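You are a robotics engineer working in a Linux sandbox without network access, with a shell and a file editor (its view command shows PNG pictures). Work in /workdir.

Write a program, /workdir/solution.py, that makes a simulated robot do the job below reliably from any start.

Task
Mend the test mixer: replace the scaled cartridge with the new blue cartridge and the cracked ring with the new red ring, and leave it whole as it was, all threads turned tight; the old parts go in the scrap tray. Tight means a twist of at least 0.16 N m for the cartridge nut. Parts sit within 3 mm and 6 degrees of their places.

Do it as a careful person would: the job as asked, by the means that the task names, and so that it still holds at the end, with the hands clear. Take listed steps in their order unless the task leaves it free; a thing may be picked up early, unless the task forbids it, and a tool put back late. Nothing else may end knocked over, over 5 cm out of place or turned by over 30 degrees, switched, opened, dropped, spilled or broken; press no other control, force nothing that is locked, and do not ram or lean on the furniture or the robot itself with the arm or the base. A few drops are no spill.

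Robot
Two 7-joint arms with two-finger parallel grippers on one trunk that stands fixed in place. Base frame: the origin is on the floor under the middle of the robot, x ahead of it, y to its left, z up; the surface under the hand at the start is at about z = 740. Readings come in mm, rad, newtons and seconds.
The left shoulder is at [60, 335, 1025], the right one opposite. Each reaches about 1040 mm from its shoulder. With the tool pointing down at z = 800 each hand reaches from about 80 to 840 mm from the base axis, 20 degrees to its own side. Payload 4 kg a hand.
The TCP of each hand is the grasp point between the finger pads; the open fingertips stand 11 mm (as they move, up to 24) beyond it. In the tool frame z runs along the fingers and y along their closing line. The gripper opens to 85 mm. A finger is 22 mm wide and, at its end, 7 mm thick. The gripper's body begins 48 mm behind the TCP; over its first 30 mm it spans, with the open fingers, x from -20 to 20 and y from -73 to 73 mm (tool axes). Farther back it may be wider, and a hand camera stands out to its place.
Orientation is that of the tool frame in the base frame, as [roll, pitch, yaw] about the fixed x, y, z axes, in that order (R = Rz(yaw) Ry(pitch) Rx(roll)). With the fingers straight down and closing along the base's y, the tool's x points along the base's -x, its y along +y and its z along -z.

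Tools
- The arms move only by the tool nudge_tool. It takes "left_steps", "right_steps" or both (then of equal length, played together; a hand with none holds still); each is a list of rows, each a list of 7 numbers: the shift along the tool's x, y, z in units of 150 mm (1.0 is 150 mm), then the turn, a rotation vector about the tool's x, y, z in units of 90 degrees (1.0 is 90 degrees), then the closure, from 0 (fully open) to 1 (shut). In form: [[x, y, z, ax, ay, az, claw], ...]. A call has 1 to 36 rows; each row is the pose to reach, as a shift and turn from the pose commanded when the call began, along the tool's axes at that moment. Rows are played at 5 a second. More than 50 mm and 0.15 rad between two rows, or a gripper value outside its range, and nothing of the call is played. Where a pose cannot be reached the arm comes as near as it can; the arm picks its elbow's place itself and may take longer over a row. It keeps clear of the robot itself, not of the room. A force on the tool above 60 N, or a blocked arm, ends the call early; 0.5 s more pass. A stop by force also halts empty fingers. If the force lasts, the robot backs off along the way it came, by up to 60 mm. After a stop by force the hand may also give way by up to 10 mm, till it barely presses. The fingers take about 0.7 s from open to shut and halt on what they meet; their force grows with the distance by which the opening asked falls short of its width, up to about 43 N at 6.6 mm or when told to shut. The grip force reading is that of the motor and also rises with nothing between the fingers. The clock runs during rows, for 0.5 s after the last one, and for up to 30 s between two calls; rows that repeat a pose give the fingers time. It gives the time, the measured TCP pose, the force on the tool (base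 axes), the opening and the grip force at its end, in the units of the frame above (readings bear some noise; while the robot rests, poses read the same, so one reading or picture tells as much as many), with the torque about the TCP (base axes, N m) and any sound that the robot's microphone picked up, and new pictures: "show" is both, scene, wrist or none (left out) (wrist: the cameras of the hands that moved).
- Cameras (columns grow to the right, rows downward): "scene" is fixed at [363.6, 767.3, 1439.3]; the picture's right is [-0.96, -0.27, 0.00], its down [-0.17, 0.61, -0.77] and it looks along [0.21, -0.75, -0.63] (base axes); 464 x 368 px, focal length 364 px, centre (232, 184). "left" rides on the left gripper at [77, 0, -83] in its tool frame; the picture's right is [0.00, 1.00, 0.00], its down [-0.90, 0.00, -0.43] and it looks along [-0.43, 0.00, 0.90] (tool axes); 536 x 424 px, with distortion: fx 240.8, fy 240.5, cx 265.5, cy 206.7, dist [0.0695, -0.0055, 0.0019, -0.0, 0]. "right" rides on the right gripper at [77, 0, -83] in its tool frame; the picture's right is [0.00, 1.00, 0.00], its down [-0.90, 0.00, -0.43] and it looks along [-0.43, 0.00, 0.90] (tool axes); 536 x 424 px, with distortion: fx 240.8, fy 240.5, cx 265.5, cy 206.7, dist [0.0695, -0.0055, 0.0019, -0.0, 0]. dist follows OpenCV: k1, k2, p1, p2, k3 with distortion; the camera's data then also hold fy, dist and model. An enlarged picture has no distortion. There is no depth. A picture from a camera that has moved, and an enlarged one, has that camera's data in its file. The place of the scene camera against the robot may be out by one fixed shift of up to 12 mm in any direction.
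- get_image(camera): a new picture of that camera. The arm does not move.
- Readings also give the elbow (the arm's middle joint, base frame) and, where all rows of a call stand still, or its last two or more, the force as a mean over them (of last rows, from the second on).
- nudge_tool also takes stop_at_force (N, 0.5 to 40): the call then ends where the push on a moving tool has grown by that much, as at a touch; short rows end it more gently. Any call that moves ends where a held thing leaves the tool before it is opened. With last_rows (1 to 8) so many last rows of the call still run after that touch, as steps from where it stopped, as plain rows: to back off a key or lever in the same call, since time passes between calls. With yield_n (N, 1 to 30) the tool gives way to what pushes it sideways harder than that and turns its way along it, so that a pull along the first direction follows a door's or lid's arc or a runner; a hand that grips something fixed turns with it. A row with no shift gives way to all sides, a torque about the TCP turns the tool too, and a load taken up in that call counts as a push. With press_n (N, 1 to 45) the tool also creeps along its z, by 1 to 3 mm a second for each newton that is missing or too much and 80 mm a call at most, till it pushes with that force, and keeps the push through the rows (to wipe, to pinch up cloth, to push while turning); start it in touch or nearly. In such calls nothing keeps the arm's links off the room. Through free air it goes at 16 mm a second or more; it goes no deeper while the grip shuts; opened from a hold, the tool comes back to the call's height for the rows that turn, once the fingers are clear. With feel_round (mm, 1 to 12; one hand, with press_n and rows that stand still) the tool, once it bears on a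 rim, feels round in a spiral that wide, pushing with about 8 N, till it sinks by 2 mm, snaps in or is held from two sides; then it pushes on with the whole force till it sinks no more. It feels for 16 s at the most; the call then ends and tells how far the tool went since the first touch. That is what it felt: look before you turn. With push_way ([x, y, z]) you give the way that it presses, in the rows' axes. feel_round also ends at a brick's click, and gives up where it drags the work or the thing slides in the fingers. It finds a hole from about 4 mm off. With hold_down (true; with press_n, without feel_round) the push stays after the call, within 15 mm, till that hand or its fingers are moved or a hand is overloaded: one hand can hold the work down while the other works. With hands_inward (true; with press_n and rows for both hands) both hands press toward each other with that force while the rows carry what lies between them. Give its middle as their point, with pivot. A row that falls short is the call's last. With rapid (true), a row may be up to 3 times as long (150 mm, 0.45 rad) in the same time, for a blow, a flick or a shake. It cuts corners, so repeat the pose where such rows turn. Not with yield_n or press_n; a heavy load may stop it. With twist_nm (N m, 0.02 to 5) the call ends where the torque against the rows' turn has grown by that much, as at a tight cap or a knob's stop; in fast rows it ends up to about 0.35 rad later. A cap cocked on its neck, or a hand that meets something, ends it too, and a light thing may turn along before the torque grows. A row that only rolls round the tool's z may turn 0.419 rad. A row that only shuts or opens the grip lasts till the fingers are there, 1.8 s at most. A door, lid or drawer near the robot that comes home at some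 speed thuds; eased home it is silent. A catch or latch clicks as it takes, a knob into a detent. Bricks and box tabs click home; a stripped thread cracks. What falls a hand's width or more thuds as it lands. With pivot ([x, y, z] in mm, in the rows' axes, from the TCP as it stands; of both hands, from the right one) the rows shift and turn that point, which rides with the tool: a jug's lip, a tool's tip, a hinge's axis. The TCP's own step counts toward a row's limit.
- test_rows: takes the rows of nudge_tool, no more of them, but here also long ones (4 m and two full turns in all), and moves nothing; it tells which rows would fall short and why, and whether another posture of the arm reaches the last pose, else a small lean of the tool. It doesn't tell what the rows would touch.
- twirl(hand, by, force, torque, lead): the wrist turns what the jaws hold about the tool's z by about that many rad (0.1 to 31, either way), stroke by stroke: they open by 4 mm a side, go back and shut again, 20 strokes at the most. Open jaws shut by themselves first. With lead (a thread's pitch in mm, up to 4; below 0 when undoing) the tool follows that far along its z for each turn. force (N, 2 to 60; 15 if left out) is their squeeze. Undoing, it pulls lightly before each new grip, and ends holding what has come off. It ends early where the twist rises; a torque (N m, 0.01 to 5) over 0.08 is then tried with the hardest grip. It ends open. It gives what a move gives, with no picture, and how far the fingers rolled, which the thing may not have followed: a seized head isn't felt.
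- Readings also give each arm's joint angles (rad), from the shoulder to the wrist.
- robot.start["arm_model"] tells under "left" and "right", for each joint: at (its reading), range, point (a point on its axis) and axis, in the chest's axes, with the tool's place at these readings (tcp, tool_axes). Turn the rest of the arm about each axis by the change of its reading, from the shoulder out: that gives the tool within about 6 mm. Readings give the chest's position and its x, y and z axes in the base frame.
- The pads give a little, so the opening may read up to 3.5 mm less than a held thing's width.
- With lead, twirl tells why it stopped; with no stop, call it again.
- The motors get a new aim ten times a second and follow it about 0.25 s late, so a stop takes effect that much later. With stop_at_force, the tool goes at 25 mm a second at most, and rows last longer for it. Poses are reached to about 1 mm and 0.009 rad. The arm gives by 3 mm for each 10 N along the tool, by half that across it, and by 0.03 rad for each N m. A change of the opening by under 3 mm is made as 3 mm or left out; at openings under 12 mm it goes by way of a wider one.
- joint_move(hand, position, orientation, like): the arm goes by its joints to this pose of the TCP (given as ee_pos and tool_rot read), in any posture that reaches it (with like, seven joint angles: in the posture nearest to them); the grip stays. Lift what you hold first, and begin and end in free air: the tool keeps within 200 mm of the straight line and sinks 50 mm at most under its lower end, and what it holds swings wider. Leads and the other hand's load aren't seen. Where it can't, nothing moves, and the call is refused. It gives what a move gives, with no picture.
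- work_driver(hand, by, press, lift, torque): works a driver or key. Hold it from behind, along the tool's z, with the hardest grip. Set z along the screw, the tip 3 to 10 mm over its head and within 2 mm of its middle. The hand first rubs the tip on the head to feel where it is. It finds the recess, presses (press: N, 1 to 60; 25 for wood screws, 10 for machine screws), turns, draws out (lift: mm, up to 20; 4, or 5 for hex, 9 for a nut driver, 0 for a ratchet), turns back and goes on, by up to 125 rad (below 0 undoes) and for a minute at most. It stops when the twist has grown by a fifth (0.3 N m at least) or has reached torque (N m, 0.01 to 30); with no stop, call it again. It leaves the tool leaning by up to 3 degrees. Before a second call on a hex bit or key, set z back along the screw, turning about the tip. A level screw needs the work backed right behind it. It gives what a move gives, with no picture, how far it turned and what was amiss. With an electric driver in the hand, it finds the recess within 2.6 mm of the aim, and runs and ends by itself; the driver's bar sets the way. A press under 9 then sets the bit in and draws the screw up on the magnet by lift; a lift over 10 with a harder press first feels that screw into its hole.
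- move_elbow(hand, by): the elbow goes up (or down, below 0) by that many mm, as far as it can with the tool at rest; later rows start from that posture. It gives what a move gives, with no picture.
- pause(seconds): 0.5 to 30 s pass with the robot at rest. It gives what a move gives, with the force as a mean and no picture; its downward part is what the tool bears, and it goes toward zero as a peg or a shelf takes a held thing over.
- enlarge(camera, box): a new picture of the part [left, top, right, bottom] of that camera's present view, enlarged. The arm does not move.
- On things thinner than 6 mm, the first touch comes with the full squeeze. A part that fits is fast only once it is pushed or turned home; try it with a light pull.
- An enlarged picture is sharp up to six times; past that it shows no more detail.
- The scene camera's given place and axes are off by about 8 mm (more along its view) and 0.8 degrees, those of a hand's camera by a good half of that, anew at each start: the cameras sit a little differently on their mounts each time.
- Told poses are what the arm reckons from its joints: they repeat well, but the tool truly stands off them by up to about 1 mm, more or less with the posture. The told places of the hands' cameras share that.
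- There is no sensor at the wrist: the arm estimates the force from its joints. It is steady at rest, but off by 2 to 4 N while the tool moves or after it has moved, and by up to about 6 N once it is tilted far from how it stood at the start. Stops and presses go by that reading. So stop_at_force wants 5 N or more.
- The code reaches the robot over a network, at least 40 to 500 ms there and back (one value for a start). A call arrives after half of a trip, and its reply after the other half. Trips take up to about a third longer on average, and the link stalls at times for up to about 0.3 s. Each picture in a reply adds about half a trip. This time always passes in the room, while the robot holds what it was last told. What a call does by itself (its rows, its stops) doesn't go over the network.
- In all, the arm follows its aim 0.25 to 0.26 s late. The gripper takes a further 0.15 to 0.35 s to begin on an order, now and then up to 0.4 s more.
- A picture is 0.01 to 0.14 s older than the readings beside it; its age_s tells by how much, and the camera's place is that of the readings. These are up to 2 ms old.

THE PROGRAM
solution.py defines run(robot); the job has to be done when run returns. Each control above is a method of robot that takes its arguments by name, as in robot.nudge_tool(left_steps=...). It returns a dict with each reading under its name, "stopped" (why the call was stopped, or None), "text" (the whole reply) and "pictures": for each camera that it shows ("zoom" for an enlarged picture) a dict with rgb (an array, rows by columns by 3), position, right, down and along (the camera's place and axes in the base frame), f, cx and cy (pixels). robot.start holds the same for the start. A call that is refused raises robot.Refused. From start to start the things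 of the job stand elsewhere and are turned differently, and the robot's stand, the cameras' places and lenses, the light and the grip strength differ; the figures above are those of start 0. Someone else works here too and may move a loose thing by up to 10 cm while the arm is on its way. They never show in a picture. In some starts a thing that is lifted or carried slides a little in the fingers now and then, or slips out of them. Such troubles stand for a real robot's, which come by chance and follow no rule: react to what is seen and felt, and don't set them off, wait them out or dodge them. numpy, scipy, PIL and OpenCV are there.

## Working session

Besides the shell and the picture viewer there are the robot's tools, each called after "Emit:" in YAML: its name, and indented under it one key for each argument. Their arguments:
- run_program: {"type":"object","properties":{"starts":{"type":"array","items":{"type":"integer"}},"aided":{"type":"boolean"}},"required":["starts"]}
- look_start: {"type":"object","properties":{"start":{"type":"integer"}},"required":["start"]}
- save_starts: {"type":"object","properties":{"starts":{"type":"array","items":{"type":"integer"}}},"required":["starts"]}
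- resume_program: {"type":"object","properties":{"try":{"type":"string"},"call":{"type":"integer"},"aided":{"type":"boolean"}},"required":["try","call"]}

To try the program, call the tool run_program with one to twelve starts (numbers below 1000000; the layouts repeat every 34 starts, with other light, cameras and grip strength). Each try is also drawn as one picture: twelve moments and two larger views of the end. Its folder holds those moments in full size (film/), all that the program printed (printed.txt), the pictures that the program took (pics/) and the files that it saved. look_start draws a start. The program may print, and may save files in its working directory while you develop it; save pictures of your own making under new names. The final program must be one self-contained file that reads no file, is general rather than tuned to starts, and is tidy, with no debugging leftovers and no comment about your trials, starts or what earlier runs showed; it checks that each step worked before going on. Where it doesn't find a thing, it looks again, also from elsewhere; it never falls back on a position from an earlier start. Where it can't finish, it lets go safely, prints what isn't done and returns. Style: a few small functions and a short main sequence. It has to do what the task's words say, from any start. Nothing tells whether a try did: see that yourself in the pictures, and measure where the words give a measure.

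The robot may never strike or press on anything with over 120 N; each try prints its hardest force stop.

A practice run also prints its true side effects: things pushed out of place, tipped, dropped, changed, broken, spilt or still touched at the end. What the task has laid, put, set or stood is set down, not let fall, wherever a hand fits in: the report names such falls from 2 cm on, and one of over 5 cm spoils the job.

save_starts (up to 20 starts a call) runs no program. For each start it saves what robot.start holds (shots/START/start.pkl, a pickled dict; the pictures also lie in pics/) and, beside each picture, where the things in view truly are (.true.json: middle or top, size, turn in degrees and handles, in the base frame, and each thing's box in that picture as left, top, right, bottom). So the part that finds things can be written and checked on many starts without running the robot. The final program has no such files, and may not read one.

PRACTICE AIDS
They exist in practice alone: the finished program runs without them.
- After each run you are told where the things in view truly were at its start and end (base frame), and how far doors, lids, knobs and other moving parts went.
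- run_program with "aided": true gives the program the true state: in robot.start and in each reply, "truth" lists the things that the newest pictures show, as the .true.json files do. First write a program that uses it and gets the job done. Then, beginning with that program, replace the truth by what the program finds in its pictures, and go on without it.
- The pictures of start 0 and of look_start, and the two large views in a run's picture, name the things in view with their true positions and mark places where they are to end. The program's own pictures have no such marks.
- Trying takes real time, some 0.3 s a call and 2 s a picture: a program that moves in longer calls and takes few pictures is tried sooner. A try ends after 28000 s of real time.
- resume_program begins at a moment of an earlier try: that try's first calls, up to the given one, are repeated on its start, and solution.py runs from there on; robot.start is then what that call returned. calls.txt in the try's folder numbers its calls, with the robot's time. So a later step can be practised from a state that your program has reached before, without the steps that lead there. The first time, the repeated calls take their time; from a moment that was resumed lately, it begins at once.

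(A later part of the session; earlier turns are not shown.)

View /tmp/a.png

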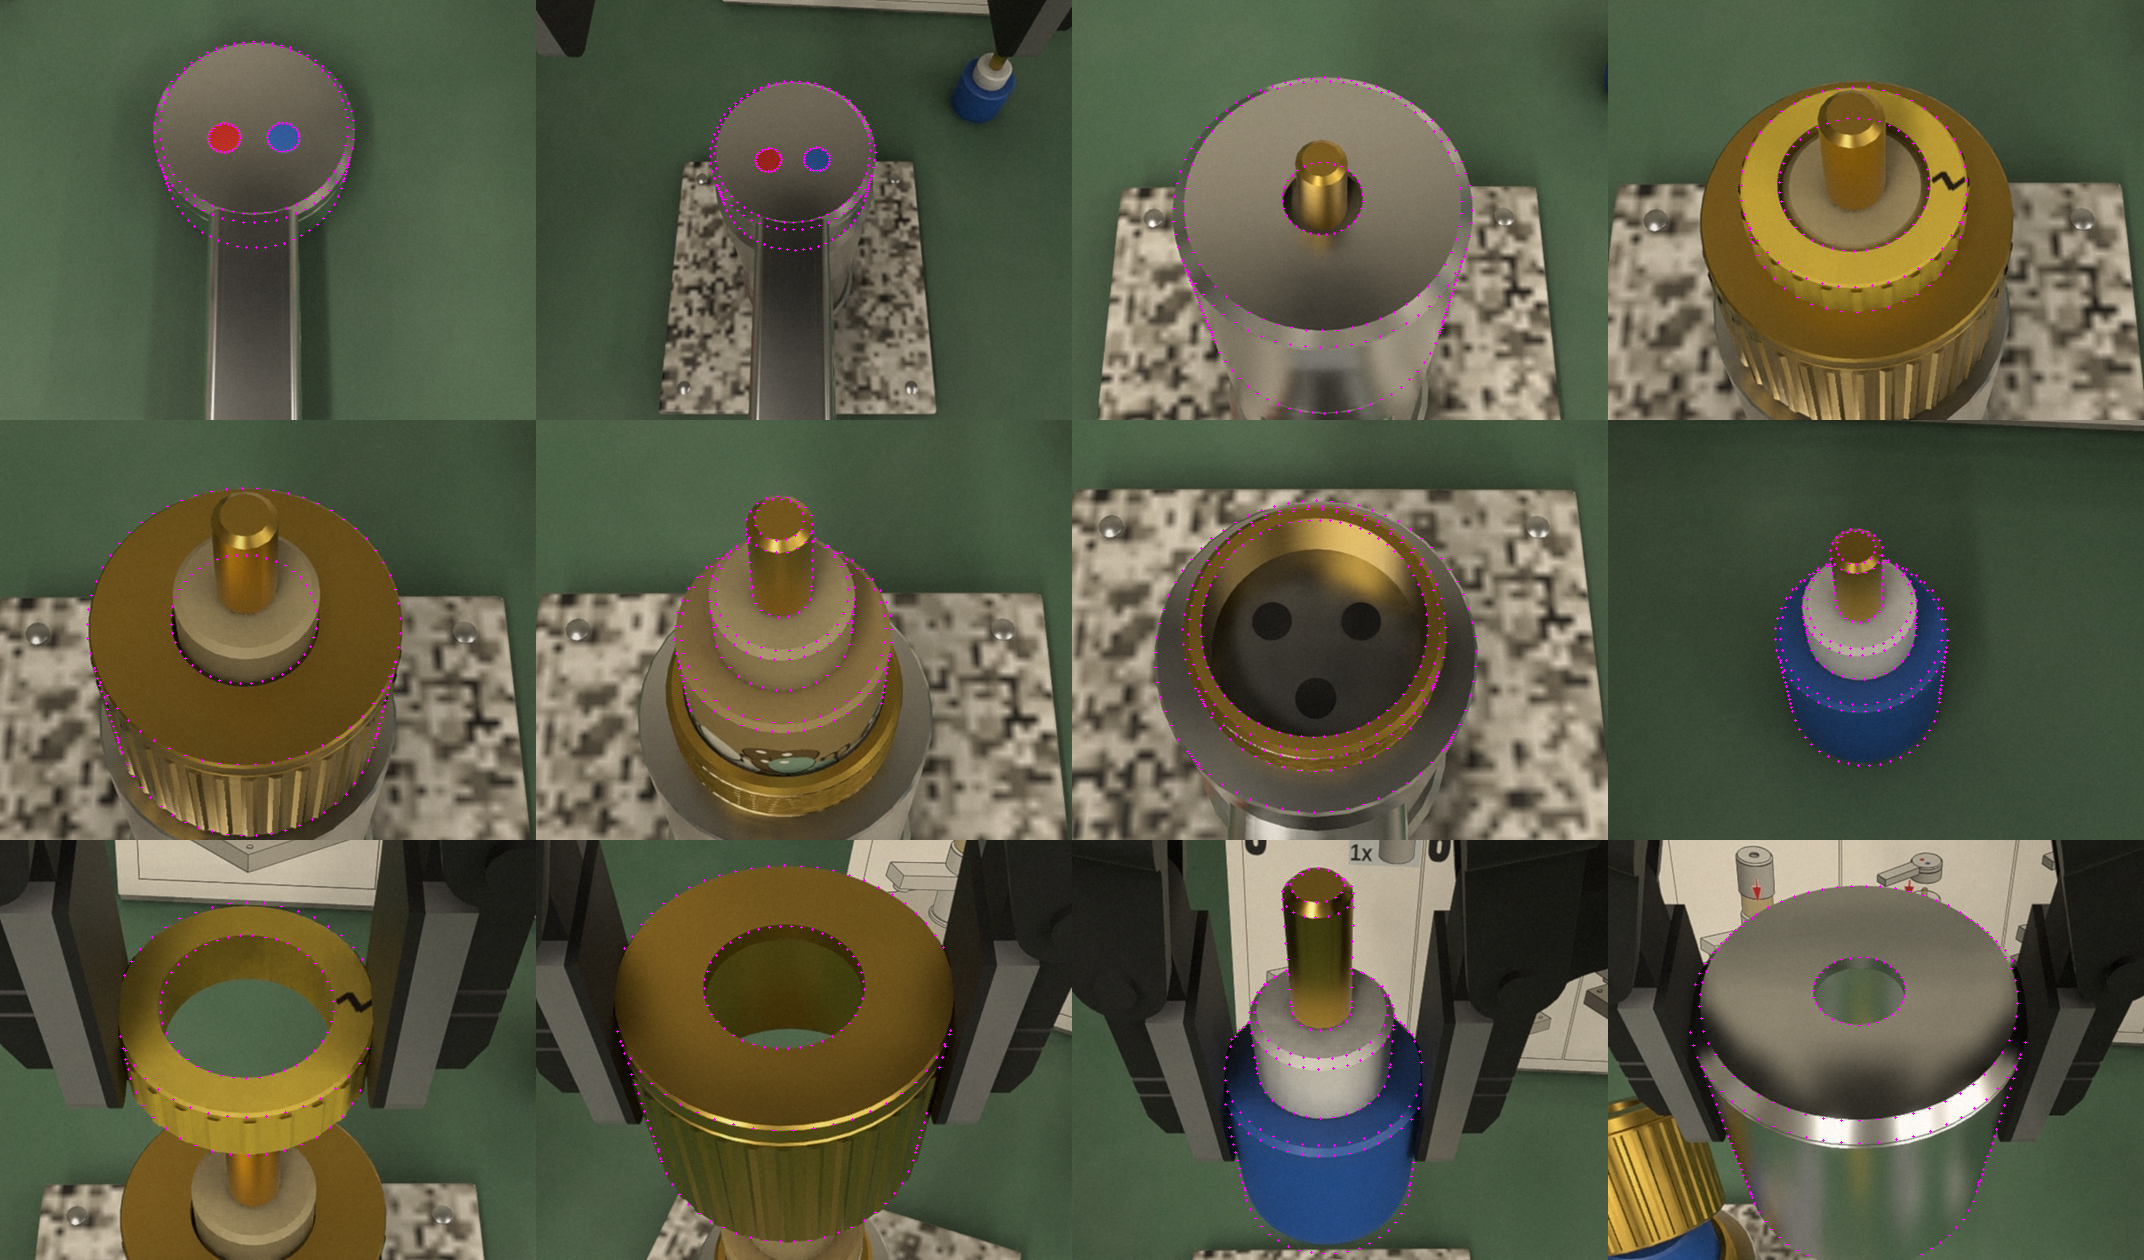

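```bash
cd /workdir; ls; ls dev runs; cat dev/p1_parts.py; cat dev/p2_see.py
```

```text
dev
pics
runs
shots
solution.py
start0
dev:
e1.py
e2.py
lib.py
mont.py
p1_parts.py
p2_see.py

runs:
002_start1
004_start0
005_start0
006_start0
007_start0
008_start0
009_start0
010_start0
011_start13
011_start2
011_start21
011_start3
011_start30
011_start8
012_start0
"""Mend the test mixer: take it apart, swap its cartridge and ring, and build it up again.

Lengths are in mm and angles in rad, in the base frame unless told otherwise. A pose is a
position and a rotation matrix. A part's pose is the middle of its foot, with z along its axis.
"""
from collections import namedtuple

import cv2
import numpy as np
from scipy.optimize import least_squares
from scipy.spatial import cKDTree
from scipy.spatial.transform import Rotation

Pose = namedtuple("Pose", "p R")
UP = np.array([0.0, 0.0, 1.0])
TABLE = 740.0


class Trouble(Exception):
    """A step did not work out."""


# ---------------------------------------------------------------- geometry

def turn(vector):
    return Rotation.from_rotvec(vector).as_matrix()


def yawed(angle):
    return turn(UP * angle)


def heading(vector):
    return np.arctan2(vector[1], vector[0])


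def lifted(pose, by):
    return Pose(pose.p + UP * by, pose.R)


def place(pose, points):
    """Points given in a pose's own frame, in the outer frame."""
    return np.asarray(points, float) @ pose.R.T + pose.p


def compose(outer, inner):
    return Pose(place(outer, inner.p), outer.R @ inner.R)


def invert(pose):
    return Pose(-pose.R.T @ pose.p, pose.R.T)


def slant(pose):
    """The angle between a pose's z axis and the vertical."""
    return np.arccos(np.clip(pose.R[2, 2], -1, 1))


def lattice(*axes):
    return np.stack(np.meshgrid(*axes, indexing="ij"), -1).reshape(-1, len(axes)).astype(float)


def circle(radius, z, count):
    a = np.arange(count) * 2 * np.pi / count
    return np.c_[radius * np.cos(a), radius * np.sin(a), np.full(count, float(z))]


def fingertip(width):
    """How far the fingertips stand beyond the TCP at an opening."""
    return np.interp(width, [20, 35, 45, 56, 70, 85], [24.4, 23.2, 22.0, 20.2, 16.5, 11.1])


# ---------------------------------------------------------------- the parts

class Part:
    """A turned part.

    outline: (radius, height) of its outer edges, from the foot up; bore: the radius of the hole
    in its top; patch: (radius, height) of a circle that shows its colour; tips: how far over its
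    foot the fingertips go; pinch: the height of the middle of the pads' touch; seat: its foot's
    height over the mixer body's shoulder when fitted; mouth: that height where its close fit
    begins; push: the force that sends it home.
    """

    def __init__(self, name, colour, outline, bore, patch, tips, pinch, seat, mouth, push):
        self.name, self.colour, self.outline = name, colour, np.array(outline, float)
        self.bore, self.patch, self.tips, self.pinch = bore, patch, tips, pinch
        self.seat, self.mouth, self.push = seat, mouth, push
        self.radius, self.height = self.outline.max(0)
        self.is_lever = name == "lever"
        self.pose = None
        self.fitted = False

    def radius_at(self, z):
        r, heights = self.outline.T
        return np.interp(z, heights + np.arange(len(r)) * 1e-6, r, left=0, right=0)


CARTRIDGE = dict(outline=[(16.3, 0), (17.5, 1.3), (17.5, 34.8), (16.4, 36), (11, 36), (11, 47), (10, 48),
                          (4.5, 48), (4.5, 66.2), (3.3, 67.4)],
                 bore=0, patch=(14, 36), tips=16, pinch=25, seat=0, mouth=12, push=15)
RING = dict(outline=[(17, 0), (17, 10)], bore=11.3, patch=(14, 10), tips=1.5, pinch=6, seat=38, mouth=48, push=8)
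NUT = dict(outline=[(24.6, 0), (24.6, 36)], bore=11.5, patch=(18, 36), tips=12, pinch=24, seat=2, mouth=16, push=6)
SHROUD = dict(outline=[(28, 0), (28, 49.7), (25.7, 52)], bore=7.5, patch=(17, 52),
              tips=19, pinch=35, seat=0, mouth=38, push=25)
LEVER = dict(outline=[(26, 0), (26, 22.3), (24.3, 24)], bore=0, patch=(18, 24),
             tips=3, pinch=13, seat=52, mouth=67.5, push=28)
BODY = dict(outline=[(28, -30), (28, 0), (21.6, 0), (21.6, 11), (20.5, 12)], bore=18.5, patch=(19.5, 12),
            tips=0, pinch=6, seat=0, mouth=0, push=0)
DOTS = np.array([[4.0, -7.5, 24.2], [4.0, 7.5, 24.2]])  # red and blue; the lever's x runs along its handle
DOT_RADIUS = 4.0
SHOULDER = 112.0  # of the mixer's body, over the table


# ---------------------------------------------------------------- pictures

class View:
    """An enlarged (so undistorted) picture of a hand's camera, with the mount's error taken out."""

    def __init__(self, picture, error, tool, width):
        self.picture, self.tool, self.width = picture, tool, width
        self.rgb, self.f = picture["rgb"], picture["f"]
        self.centre = np.array([picture["cx"], picture["cy"]])
        axes = np.c_[picture["right"], picture["down"], picture["along"]]
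        self.camera = Pose(picture["position"] + axes @ error[:3], axes @ turn(error[3:]))
        self.fields = {}

    def project(self, points):
        d = (points - self.camera.p) @ self.camera.R
        return d[..., :2] / np.maximum(d[..., 2:], 1.0) * self.f + self.centre

    def on_level(self, pixels, z):
        """Where the rays through some pixels meet the height z."""
        d = (np.atleast_2d(pixels) - self.centre) / self.f
        rays = np.c_[d, np.ones(len(d))] @ self.camera.R.T
        return self.camera.p + rays * ((z - self.camera.p[2]) / np.minimum(rays[:, 2], -1e-6))[:, None]

    def sample(self, image, points):
        """An image's values at a table of points; 0 outside the picture."""
        return cv2.remap(image, self.project(points).astype(np.float32), None, cv2.INTER_LINEAR)

    def shows(self, points):
        """Which points lie in the picture and are not behind the fingers."""
        pixels = self.project(points)
        inside = ((pixels > 3) & (pixels < np.array(self.rgb.shape[1::-1]) - 4)).all(-1)
        to_tool = invert(self.tool)
        eye = place(to_tool, self.camera.p)
        rays = place(to_tool, points) - eye
        tip, half = fingertip(self.width), self.width / 2
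        for level in np.arange(-12, 13, 3.0):
            along = (level - eye[0]) / np.where(rays[:, 0] < -1e-6, rays[:, 0], -1e-6)
            y, z = np.abs(eye[1] + along * rays[:, 1]), eye[2] + along * rays[:, 2]
            outside = half + 12 + np.clip(tip - 20 - z, 0, 60)
            inside &= ~((along < 1.02) & (z < tip + 1) & ((y > half - 0.7) | (z < -45)) & (y < outside))
        return inside

    def mask(self, colour):
        """1 where the picture has a colour, else 0."""
        r, g, b = cv2.split(cv2.GaussianBlur(self.rgb.astype(np.float32), (0, 0), 0.9) + 2)
        green = (2 * g - r - b > 0.36 * g) & (g > 1.08 * r) & (g > 1.1 * b) & (g > 25)
        red = (r > 1.7 * g) & (r > 1.7 * b) & (r > 45)
        blue = (b > 1.35 * r) & (b > 1.08 * g) & (b > 35)
        return {"green": green, "red": red, "blue": blue,
                "brass": (r > 1.9 * b) & (g > 1.5 * b) & (r > 0.95 * g) & ~red & (r > 40),
                "tan": (r > 1.25 * b) & (r > 1.03 * g) & ~red & (r > 35),
                "grey": ~(green | red | blue)}[colour].astype(np.float32)

    def edge_field(self, blur):
        """The strength of edges at a blur (pixels), as a vector at twice their normal's angle."""
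        blur = round(max(blur, 1.0), 1)
        if blur not in self.fields:
            image = cv2.GaussianBlur(np.sqrt(self.rgb.astype(np.float32)), (0, 0), blur)
            gx, gy = (cv2.Sobel(image, cv2.CV_32F, *axis) * blur / 8 for axis in ((1, 0), (0, 1)))
            xx, xy, yy = (gx * gx).sum(2), (gx * gy).sum(2), (gy * gy).sum(2)
            size = np.sqrt(xx + yy) + 1e-6
            self.fields[blur] = np.dstack([xx - yy, 2 * xy]) / (size * (size + 0.2))[..., None]
        return self.fields[blur]


def visible_edges(view, part, pose, floor):
    """Points on the edges that a part shows in a view and their tangents, in the part's frame.

    Nothing shows below the height floor over the part's foot.
    """
    eye = place(invert(pose), view.camera.p)
    rims = [circle(r, z, int(10 + 2 * r)) for r, z in part.outline]
    if part.bore:
        rims.append(circle(part.bore, part.height, int(10 + 3 * part.bore)))
    if part.is_lever:
        rims += [circle(DOT_RADIUS, 0, 24) + dot for dot in DOTS]
    tangents = [np.cross(UP, rim - rim.mean(0)) for rim in rims]
    for (r, low), (r_above, high) in zip(part.outline, part.outline[1:]):
        if r == r_above and np.hypot(*eye[:2]) > r:
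            for side in (-1, 1):
                a = heading(eye) + side * np.arccos(r / np.hypot(*eye[:2]))
                rims.append(lattice([r * np.cos(a)], [r * np.sin(a)], np.arange(low + 1.5, high - 1, 2.5)))
                tangents.append(np.tile(UP, (len(rims[-1]), 1)))
    points, tangents = np.vstack(rims), np.vstack(tangents)
    rays = (eye - points) / np.linalg.norm(eye - points, axis=1, keepdims=True)
    path = points[:, None] + rays[:, None] * np.arange(1.0, 70, 1.5)[:, None]
    hidden = (np.hypot(path[..., 0], path[..., 1]) < part.radius_at(path[..., 2]) - 0.25).any(1)
    keep = ~hidden & (points[:, 2] >= floor) & view.shows(place(pose, points))
    return points[keep], tangents[keep] / np.linalg.norm(tangents[keep], axis=1, keepdims=True)


def fit(view, part, guess, spread, axes=np.eye(3), floor=0.0):
    """The pose near a guess at which a part's edges match a picture best, and how well (0 to 1).

    spread: how far the guess may be out along and about the given axes. The search draws poses
    at random, and narrows down on the best of them while the picture gets sharper.
    """
    pivot = UP * part.pinch
    spread = np.array(spread, float) + 1e-6
    dice = np.random.default_rng(0)
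    mean, scatter = np.zeros(6), np.eye(6)
    scale = view.f / np.linalg.norm(view.camera.p - place(guess, pivot))

    def poses(draws):
        R = turn((draws * spread)[..., 3:] @ axes.T) @ guess.R
        return place(guess, pivot) + (draws * spread)[..., :3] @ axes.T - R @ pivot, R

    for blur in (1.6, 1.1, 0.8, 0.55, 0.55, 0.4, 0.4, 0.28, 0.28, 0.2, 0.2, 0.2, 0.2):
        pose = Pose(*poses(mean))
        points, tangents = visible_edges(view, part, pose, floor)
        if len(points) < 25:
            return pose, 0.0
        along = view.project(place(pose, points + 0.1 * tangents)) - view.project(place(pose, points))
        double = 2 * np.arctan2(along[:, 0], -along[:, 1])
        draws = dice.multivariate_normal(mean, scatter, 2500 if blur > 1 else 500)
        p, R = poses(draws)
        field = view.sample(view.edge_field(blur * scale), points @ R.transpose(0, 2, 1) + p[:, None])
        match = (field[..., 0] * np.cos(double) + field[..., 1] * np.sin(double)).mean(1)
        best = np.argsort(0.002 * (draws ** 2).sum(1) - match)[:25]
        shift, mean = draws[best] - mean, np.average(draws[best], 0, np.arange(25, 0, -1) ** 2)
        scatter = 0.8 * np.cov(draws[best].T) + 0.15 * shift.T @ shift / 25 + 0.1 * scatter
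    return Pose(*poses(mean)), match[best[0]]
```

```bash
cd /workdir; cat dev/lib.py; cat dev/e2.py; cat /tmp/ba.py; cat /tmp/t1.py
```

```text
import numpy as np, cv2
np.set_printoptions(suppress=True, precision=3)
from scipy.spatial.transform import Rotation as Rot
from PIL import Image

DOWN = np.diag([-1.0, 1.0, -1.0])
def Rz(a): return Rot.from_euler('z', a).as_matrix()
def Ry(a): return Rot.from_euler('y', a).as_matrix()
def Rx(a): return Rot.from_euler('x', a).as_matrix()

class Arm:
    def __init__(s, robot, side, st):
        s.robot, s.side, s.st = robot, side, st
        s.claw = 1 - min(1, st['r'][side+'_gripper_width']/85)
    def g(s, k): return np.array(s.st['r'][s.side+'_'+k])
    @property
    def p(s): return s.g('ee_pos')
    @property
    def R(s): return Rot.from_euler('xyz', s.g('tool_rot')).as_matrix()
    def call(s, name, **kw):
        r = getattr(s.robot, name)(**kw); s.st['r'] = r
        return r
    def rows(s, rows, **kw):
        return s.call('nudge_tool', **{s.side+'_steps': [[float(x) for x in r] for r in rows]}, **kw)
    def move(s, p=None, R=None, width=None, step=40, hold=0, **kw):
        p0, R0 = s.p, s.R
        p = p0 if p is None else np.array(p, float)
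        R = R0 if R is None else R
        if width is not None: s.claw = float(np.clip(1-width/85, 0, 1))
        d = R0.T @ (p-p0); w = Rot.from_matrix(R0.T@R).as_rotvec()
        n = int(max(1, np.ceil(np.linalg.norm(d)/step), np.ceil(np.linalg.norm(w)/0.14)))
        n = min(n, 36-hold)
        rows = [[*(d*k/n/150), *(w*k/n/(np.pi/2)), s.claw] for k in range(1, n+1)]
        return s.rows(rows+[rows[-1]]*hold, **kw)
    def info(s, tag=''):
        r = s.st['r']
        print(tag, 't', r['clock'], 'p', s.p, 'rot', s.g('tool_rot'), 'F', s.g('wrist_force'), 'T', s.g('ft_torque'), 'w', s.g('gripper_width'), 'gf', s.g('grip_force'), 'stop', r['stopped'])

def project(pic, P):
    d = np.atleast_2d(P) - pic['position']
    x, y, z = d@pic['right'], d@pic['down'], d@pic['along']
    x, y = x/z, y/z
    if 'dist' in pic:
        k1,k2,p1,p2,k3 = pic['dist']; r2 = x*x+y*y
        q = 1+k1*r2+k2*r2**2+k3*r2**3
        x, y = x*q+2*p1*x*y+p2*(r2+2*x*x), y*q+p1*(r2+2*y*y)+2*p2*x*y
    return np.c_[pic['f']*x+pic['cx'], pic.get('fy',pic['f'])*y+pic['cy']]

def zoom(arm, P, half=45, name=None):
    pic = dict(arm.st['cam'][arm.side])
    R, p = arm.R, arm.p
    for k in ('right','down','along'): pic[k] = R@pic[k]
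    pic['position'] = p + R@pic['position']
    u, v = project(pic, P)[0]
    hv = half*424/536
    u = np.clip(u, half, 536-half); v = np.clip(v, hv, 424-hv)
    r = arm.robot.enlarge(camera=arm.side, box=[int(u-half), int(v-hv), int(u+half), int(v+hv)])
    z = r['pictures']['zoom']
    if name:
        import pickle
        pickle.dump({'pic':z,'p':p,'R':R,'truth':r.get('truth')}, open(name+'.pkl','wb'))
        Image.fromarray(z['rgb'][::-1,::-1]).save(name+'.png')
    return z

def setup(robot):
    st={'r':robot.start,'cam':{}}
    R=Arm(robot,'right',st); L=Arm(robot,'left',st)
    for a in (R,L):
        pic={'f':240.8,'fy':240.5,'cx':265.5,'cy':206.7,'dist':[0.0695,-0.0055,0.0019,0,0],
          'position':np.array([77,0,-83.]),'right':np.array([0,1.,0]),'down':np.array([-.9026,0,-.4305]),'along':np.array([-.4305,0,.9026])}
        st['cam'][a.side]=pic
    return st,R,L

def truth(st, *names):
    for t in st['r'].get('truth',[]) or []:
        if any(n in t['name'] for n in names) and 'centre' in t:
            print('    TRUE', t['name'], t['centre'], t['yaw'], t['tilt'], t['foot_top_z'])
import pickle
def pose(yaw,tilt): return Rz(yaw)@DOWN@Ry(-tilt)
def run(robot):
    st,R,L=setup(robot)
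    T={t['name']:t for t in robot.start['truth'] if 'centre' in t}
    M=np.array(T['tap shroud']['centre']); M[2]=928
    out=[]
    def rec(tag,a,r,cam):
        out.append(dict(tag=tag,side=a.side,pic=r['pictures'][cam],p=a.p,R=a.R,w=float(a.g('gripper_width')),truth=r.get('truth'),q=a.g('joint angles')))
    for a,s in ((R,1),(L,-1)):
        r=a.move([470,-230*s,1080],pose(-0.25*s,0.3),show='wrist'); rec('survey',a,r,a.side)
    for a,s in ((R,1),(L,-1)):
        a.move([400,-380*s,1080],pose(-0.6*s,0.0))
    for a,s in ((R,1),(L,-1)):
        for w in ():
            a.move(width=w,hold=2)
            r=robot.enlarge(camera=a.side,box=[110,190,426,424] if w==85 else [170,200,366,356]); rec('fingers',a,r,'zoom')
        a.move(width=85)
        sh=np.array([60,-335*s,1025.]); d=M-sh; az=np.arctan2(d[1],d[0])
        for lean,roll,off in [(0.45,0.4,[0,0,70]),(0.45,1.6,[30,50,110]),(0.45,3.0,[40,-40,80]),(0.9,3.0,[10,30,130]),(0.9,1.5,[20,-30,70]),(0.7,0.4,[50,0,130])]:
            Rt=Rz(az)@DOWN@Ry(-lean)@Rz(roll*s)
            p=M-Rt@np.array(off,float)
            a.move(p,Rt,hold=1); pass
            z=zoom(a,M,60); out.append(dict(tag='dots',side=a.side,pic=z,p=a.p,R=a.R,w=85,M=M,q=a.g('joint angles')))
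        a.move([400,-380*s,1080],pose(-0.6*s,0.0))
    sc=robot.start['pictures']['scene']
    for yaw in (0.27,0.27+np.pi/2):
      for w in (85,40):
        L.move([430,230,860],pose(yaw,0),width=w,hold=2)
        u,v=project(sc,L.p+[0,0,90])[0]
        r=robot.enlarge(camera='scene',box=[int(u-90),int(v-80),int(u+90),int(v+62)]); rec('hand',L,r,'zoom')
    for w in (85,56,45,35,20,0):
        L.move([400,200,790],pose(0.3,0),width=w,hold=3)
        L.move([400,200,740],stop_at_force=6); print(w,L.g('gripper_width'),L.p,L.g('wrist_force'))
        L.move([400,200,790])
    pickle.dump(out,open('data.pkl','wb'))
import pickle,numpy as np,cv2,sys
from scipy.optimize import least_squares
from scipy.spatial.transform import Rotation as Rot
from PIL import Image
np.set_printoptions(suppress=True,precision=2,linewidth=200)
def dots(pic):
    im=cv2.GaussianBlur(pic['rgb'].astype(np.float32),(0,0),1.2)
    r,g,b=im[...,0],im[...,1],im[...,2]; s=r+g+b+1
    out=[]
    for f in ((r-g)/s,(b-r)/s):
        thr=0.15 if not out else 0.07
        n,lab,st,c=cv2.connectedComponentsWithStats((f>thr).astype(np.uint8))
        cand=[(np.hypot(*(c[i]-[268,212])),c[i]) for i in range(1,n) if 100<st[i,4]<5000]
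        if not cand: return None
        out.append(min(cand,key=lambda x:x[0])[1])
    return np.array(out)
def proj(pic,cal,P):
    A=np.c_[pic['right'],pic['down'],pic['along']]
    d=(P-pic['position']-A@cal[:3])@(A@Rot.from_rotvec(cal[3:]).as_matrix())
    return d[:,:2]/d[:,2:]*pic['f']+[pic['cx'],pic['cy']],d[:,2]
res={}
for s in (0,):
    D=pickle.load(open(f'runs/012_start{s}/data.pkl','rb'))
    for side in ('right','left'):
        V=[d for d in D if d['tag']=='dots' and d['side']==side]
        uv=[dots(d['pic']) for d in V]
        M=V[0]['M']
        def f(x,fix=False):
            P=x[6:].reshape(2,3)
            o=[]
            for d,u in zip(V,uv):
                if u is None: continue
                q,z=proj(d['pic'],x[:6],P); o+=list(((q-u)*z[:,None]/d['pic']['f']).ravel())
            return np.r_[o,x[:3]/20,x[3:6]/0.02]
        r=least_squares(f,np.r_[np.zeros(6),M+[0,8,0],M-[0,8,0]],x_scale=[1,1,1,.01,.01,.01]+[1]*6)
        P=r.x[6:].reshape(2,3)
        print(s,side,sum(u is not None for u in uv),'t',r.x[:3],'w',np.degrees(r.x[3:6]),'mid-M',P.mean(0)-M,'d',P[0]-P[1],'rms %.2f'%np.sqrt(np.mean(r.fun[:-6]**2)))
        res[s,side]=r.x
pickle.dump(res,open('/tmp/cal0.pkl','wb'))
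import pickle,time
exec(open('dev/p1_parts.py').read()+open('dev/p2_see.py').read())
from PIL import Image
np.set_printoptions(suppress=True,precision=2,linewidth=200)
cal=pickle.load(open('/tmp/cal0.pkl','rb'))[0,'right'][:6]
ims=[]
def test(f,shape,name,foot,w,inhand=False,floor=0):
    d=pickle.load(open('runs/'+f+'.pkl','rb'))
    v=View(d['pic'],cal,Pose(d['p'],d['R']),w); part=Part(name,'x',**shape)
    rng=np.random.default_rng(1); out=[]
    t=time.time()
    for k in range(8):
        sp=[5,1,5,0.01,0.1,0.02] if inhand else [5,5,1.5,0.01,0.01,0.05]
        e=rng.normal(size=6)*sp
        g=Pose(np.array(foot,float)+e[:3],turn(e[3:])@yawed(np.pi))
        p,s=fit(v,part,g,sp,floor=floor); out.append([*p.p,*np.degrees(p.R[:2,2]),s])
    out=np.array(out); print(f,name,'med',np.median(out,0),'maxdev',np.abs(out-np.median(out,0)).max(0),'%.2fs'%((time.time()-t)/8))
    im=v.rgb.copy()
    for u in v.project(place(p,visible_edges(v,part,p,floor)[0])): cv2.circle(im,tuple(int(round(x)) for x in u),1,(255,0,255),-1)
    ims.append(im[:420][::-1,::-1])
test('006_start0/a3',LEVER,'lever',(501,-150,740),85)
test('005_start0/mix3',LEVER,'lever',(630,0,904),85)
test('006_start0/a4',SHROUD,'s',(630,0,852),85)
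test('006_start0/a7',RING,'r',(630,0,890),85)
test('007_start0/a2',NUT,'n',(630,0,854),85)
test('008_start0/a3',CARTRIDGE,'c',(630,0,852),85,floor=12)
test('008_start0/a7',BODY,'b',(630,0,852),85,floor=-20)
test('005_start0/cart1',CARTRIDGE,'c',(760,-128,740),85)
test('007_start0/a1',RING,'r',(631,0,938),33.1,True)
test('008_start0/a1',NUT,'n',(630,0,929),48.7,True)
test('009_start0/a1',CARTRIDGE,'c',(630,0,959),34.3,True)
test('010_start0/a2',SHROUD,'s',(628,-68,931),55.7,True)
Image.fromarray(np.vstack([np.hstack(ims[i:i+4]) for i in (0,4,8)])).save('/tmp/a.png')
```

View /workdir/start0/pics/000_scene.png

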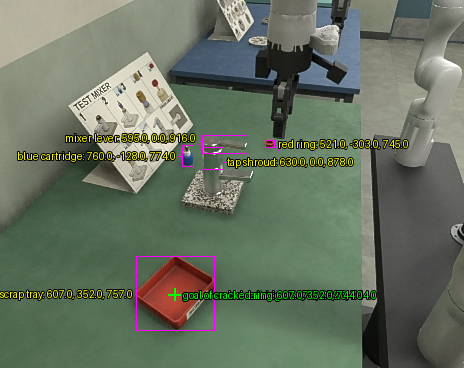

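```bash
cd /workdir; ls shots/0 shots/0/pics; cat shots/0/pics/*scene*.true.json | head -c 5000; python3 /tmp/t1.py; ls runs/012_start0 runs/010_start0 runs/009_start0
```

```text
shots/0:
pics
start.pkl

shots/0/pics:
000_left.json
000_left.png
000_left.true.json
000_right.json
000_right.png
000_right.true.json
000_scene.json
000_scene.png
000_scene.true.json
{"time_s": 0.0, "things": [{"name": "blue cartridge", "centre": [760.0, -128.0, 774.0], "size": [35.0, 35.0, 67.0], "yaw": 128.0, "tilt": 0, "foot_top_z": [740.0, 807.0], "box": [182, 145, 193, 166]}, {"name": "red ring", "centre": [521.0, -303.0, 745.0], "size": [34.0, 34.0, 10.0], "yaw": -178.0, "tilt": 0, "foot_top_z": [740.0, 750.0], "box": [265, 140, 274, 147]}, {"name": "tap shroud", "centre": [630.0, 0.0, 878.0], "size": [56.0, 56.0, 52.0], "yaw": -90.0, "tilt": 0, "foot_top_z": [852.0, 904.0], "box": [201, 147, 223, 169]}, {"name": "mixer lever", "centre": [595.0, 0.0, 916.0], "size": [52.0, 121.0, 24.0], "yaw": -90.0, "tilt": 0, "foot_top_z": [904.0, 928.0], "box": [202, 135, 247, 153]}, {"name": "scrap tray", "top": [607.0, 352.0, 744.0], "size": [122.0, 112.0], "yaw": -110.0}, {"name": "scrap tray", "centre": [607.0, 352.0, 757.0], "size": [130.0, 120.0, 35.0], "yaw": -110.0, "tilt": 0, "foot_top_z": [740.0, 775.0], "box": [136, 256, 214, 330]}]}006_start0/a3 lever med [ 501.25 -149.76  739.44    0.64    0.05    0.64] maxdev [0.1  0.11 0.07 0.68 0.4  0.  ] 0.18s
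005_start0/mix3 lever med [630.23  -0.   904.84  -0.23   0.24   0.58] maxdev [0.17 0.17 0.05 0.72 0.62 0.01] 0.17s
006_start0/a4 s med [629.9    0.5  852.98   0.33  -0.08   0.59] maxdev [0.58 0.13 0.17 0.61 0.16 0.  ] 0.22s
006_start0/a7 r med [631.19   0.33 889.1   -0.24   0.19   0.74] maxdev [0.26 0.11 0.32 0.55 0.69 0.01] 0.16s
007_start0/a2 n med [630.37   0.62 854.41   0.79   0.09   0.58] maxdev [0.11 0.34 0.29 0.17 0.5  0.  ] 0.16s
008_start0/a3 c med [629.36   0.14 852.42   0.82   0.04   0.63] maxdev [0.3  0.09 0.47 0.44 0.11 0.02] 0.21s
008_start0/a7 b med [630.94   0.5  851.93   0.8    0.04   0.72] maxdev [0.11 0.03 0.23 0.42 0.61 0.01] 0.24s
005_start0/cart1 c med [ 760.06 -128.35  741.79    0.12   -0.05    0.66] maxdev [0.23 0.12 0.13 0.28 0.15 0.  ] 0.22s
007_start0/a1 r med [632.63   0.01 937.07  -2.1   -0.06   0.72] maxdev [0.09 0.06 0.11 0.14 0.5  0.01] 0.16s
008_start0/a1 n med [630.44   0.02 929.64  -0.2   -0.49   0.76] maxdev [0.15 0.33 0.15 0.69 0.78 0.02] 0.19s
009_start0/a1 c med [627.13  -0.5  960.02   2.25   0.26   0.65] maxdev [0.28 0.26 0.21 0.28 0.28 0.02] 0.24s
010_start0/a2 s med [627.46 -68.14 932.07   0.14  -0.15   0.72] maxdev [0.01 0.02 0.03 0.03 0.07 0.01] 0.21s
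runs/009_start0:
a0.pkl
a0.png
a1.pkl
a1.png
a2.pkl
a2.png
a3.pkl
a3.png
b0.pkl
b0.png
b1.pkl
b1.png
b2.pkl
b2.png
calls.txt
film
film.png
pics
printed.txt
solution.py

runs/010_start0:
a0.pkl
a0.png
a1.pkl
a1.png
a2.pkl
a2.png
a3.pkl
a3.png
a4.pkl
a4.png
a5.pkl
a5.png
calls.txt
film
film.png
pics
printed.txt
solution.py

runs/012_start0:
calls.txt
data.pkl
film
film.png
pics
printed.txt
solution.py
```

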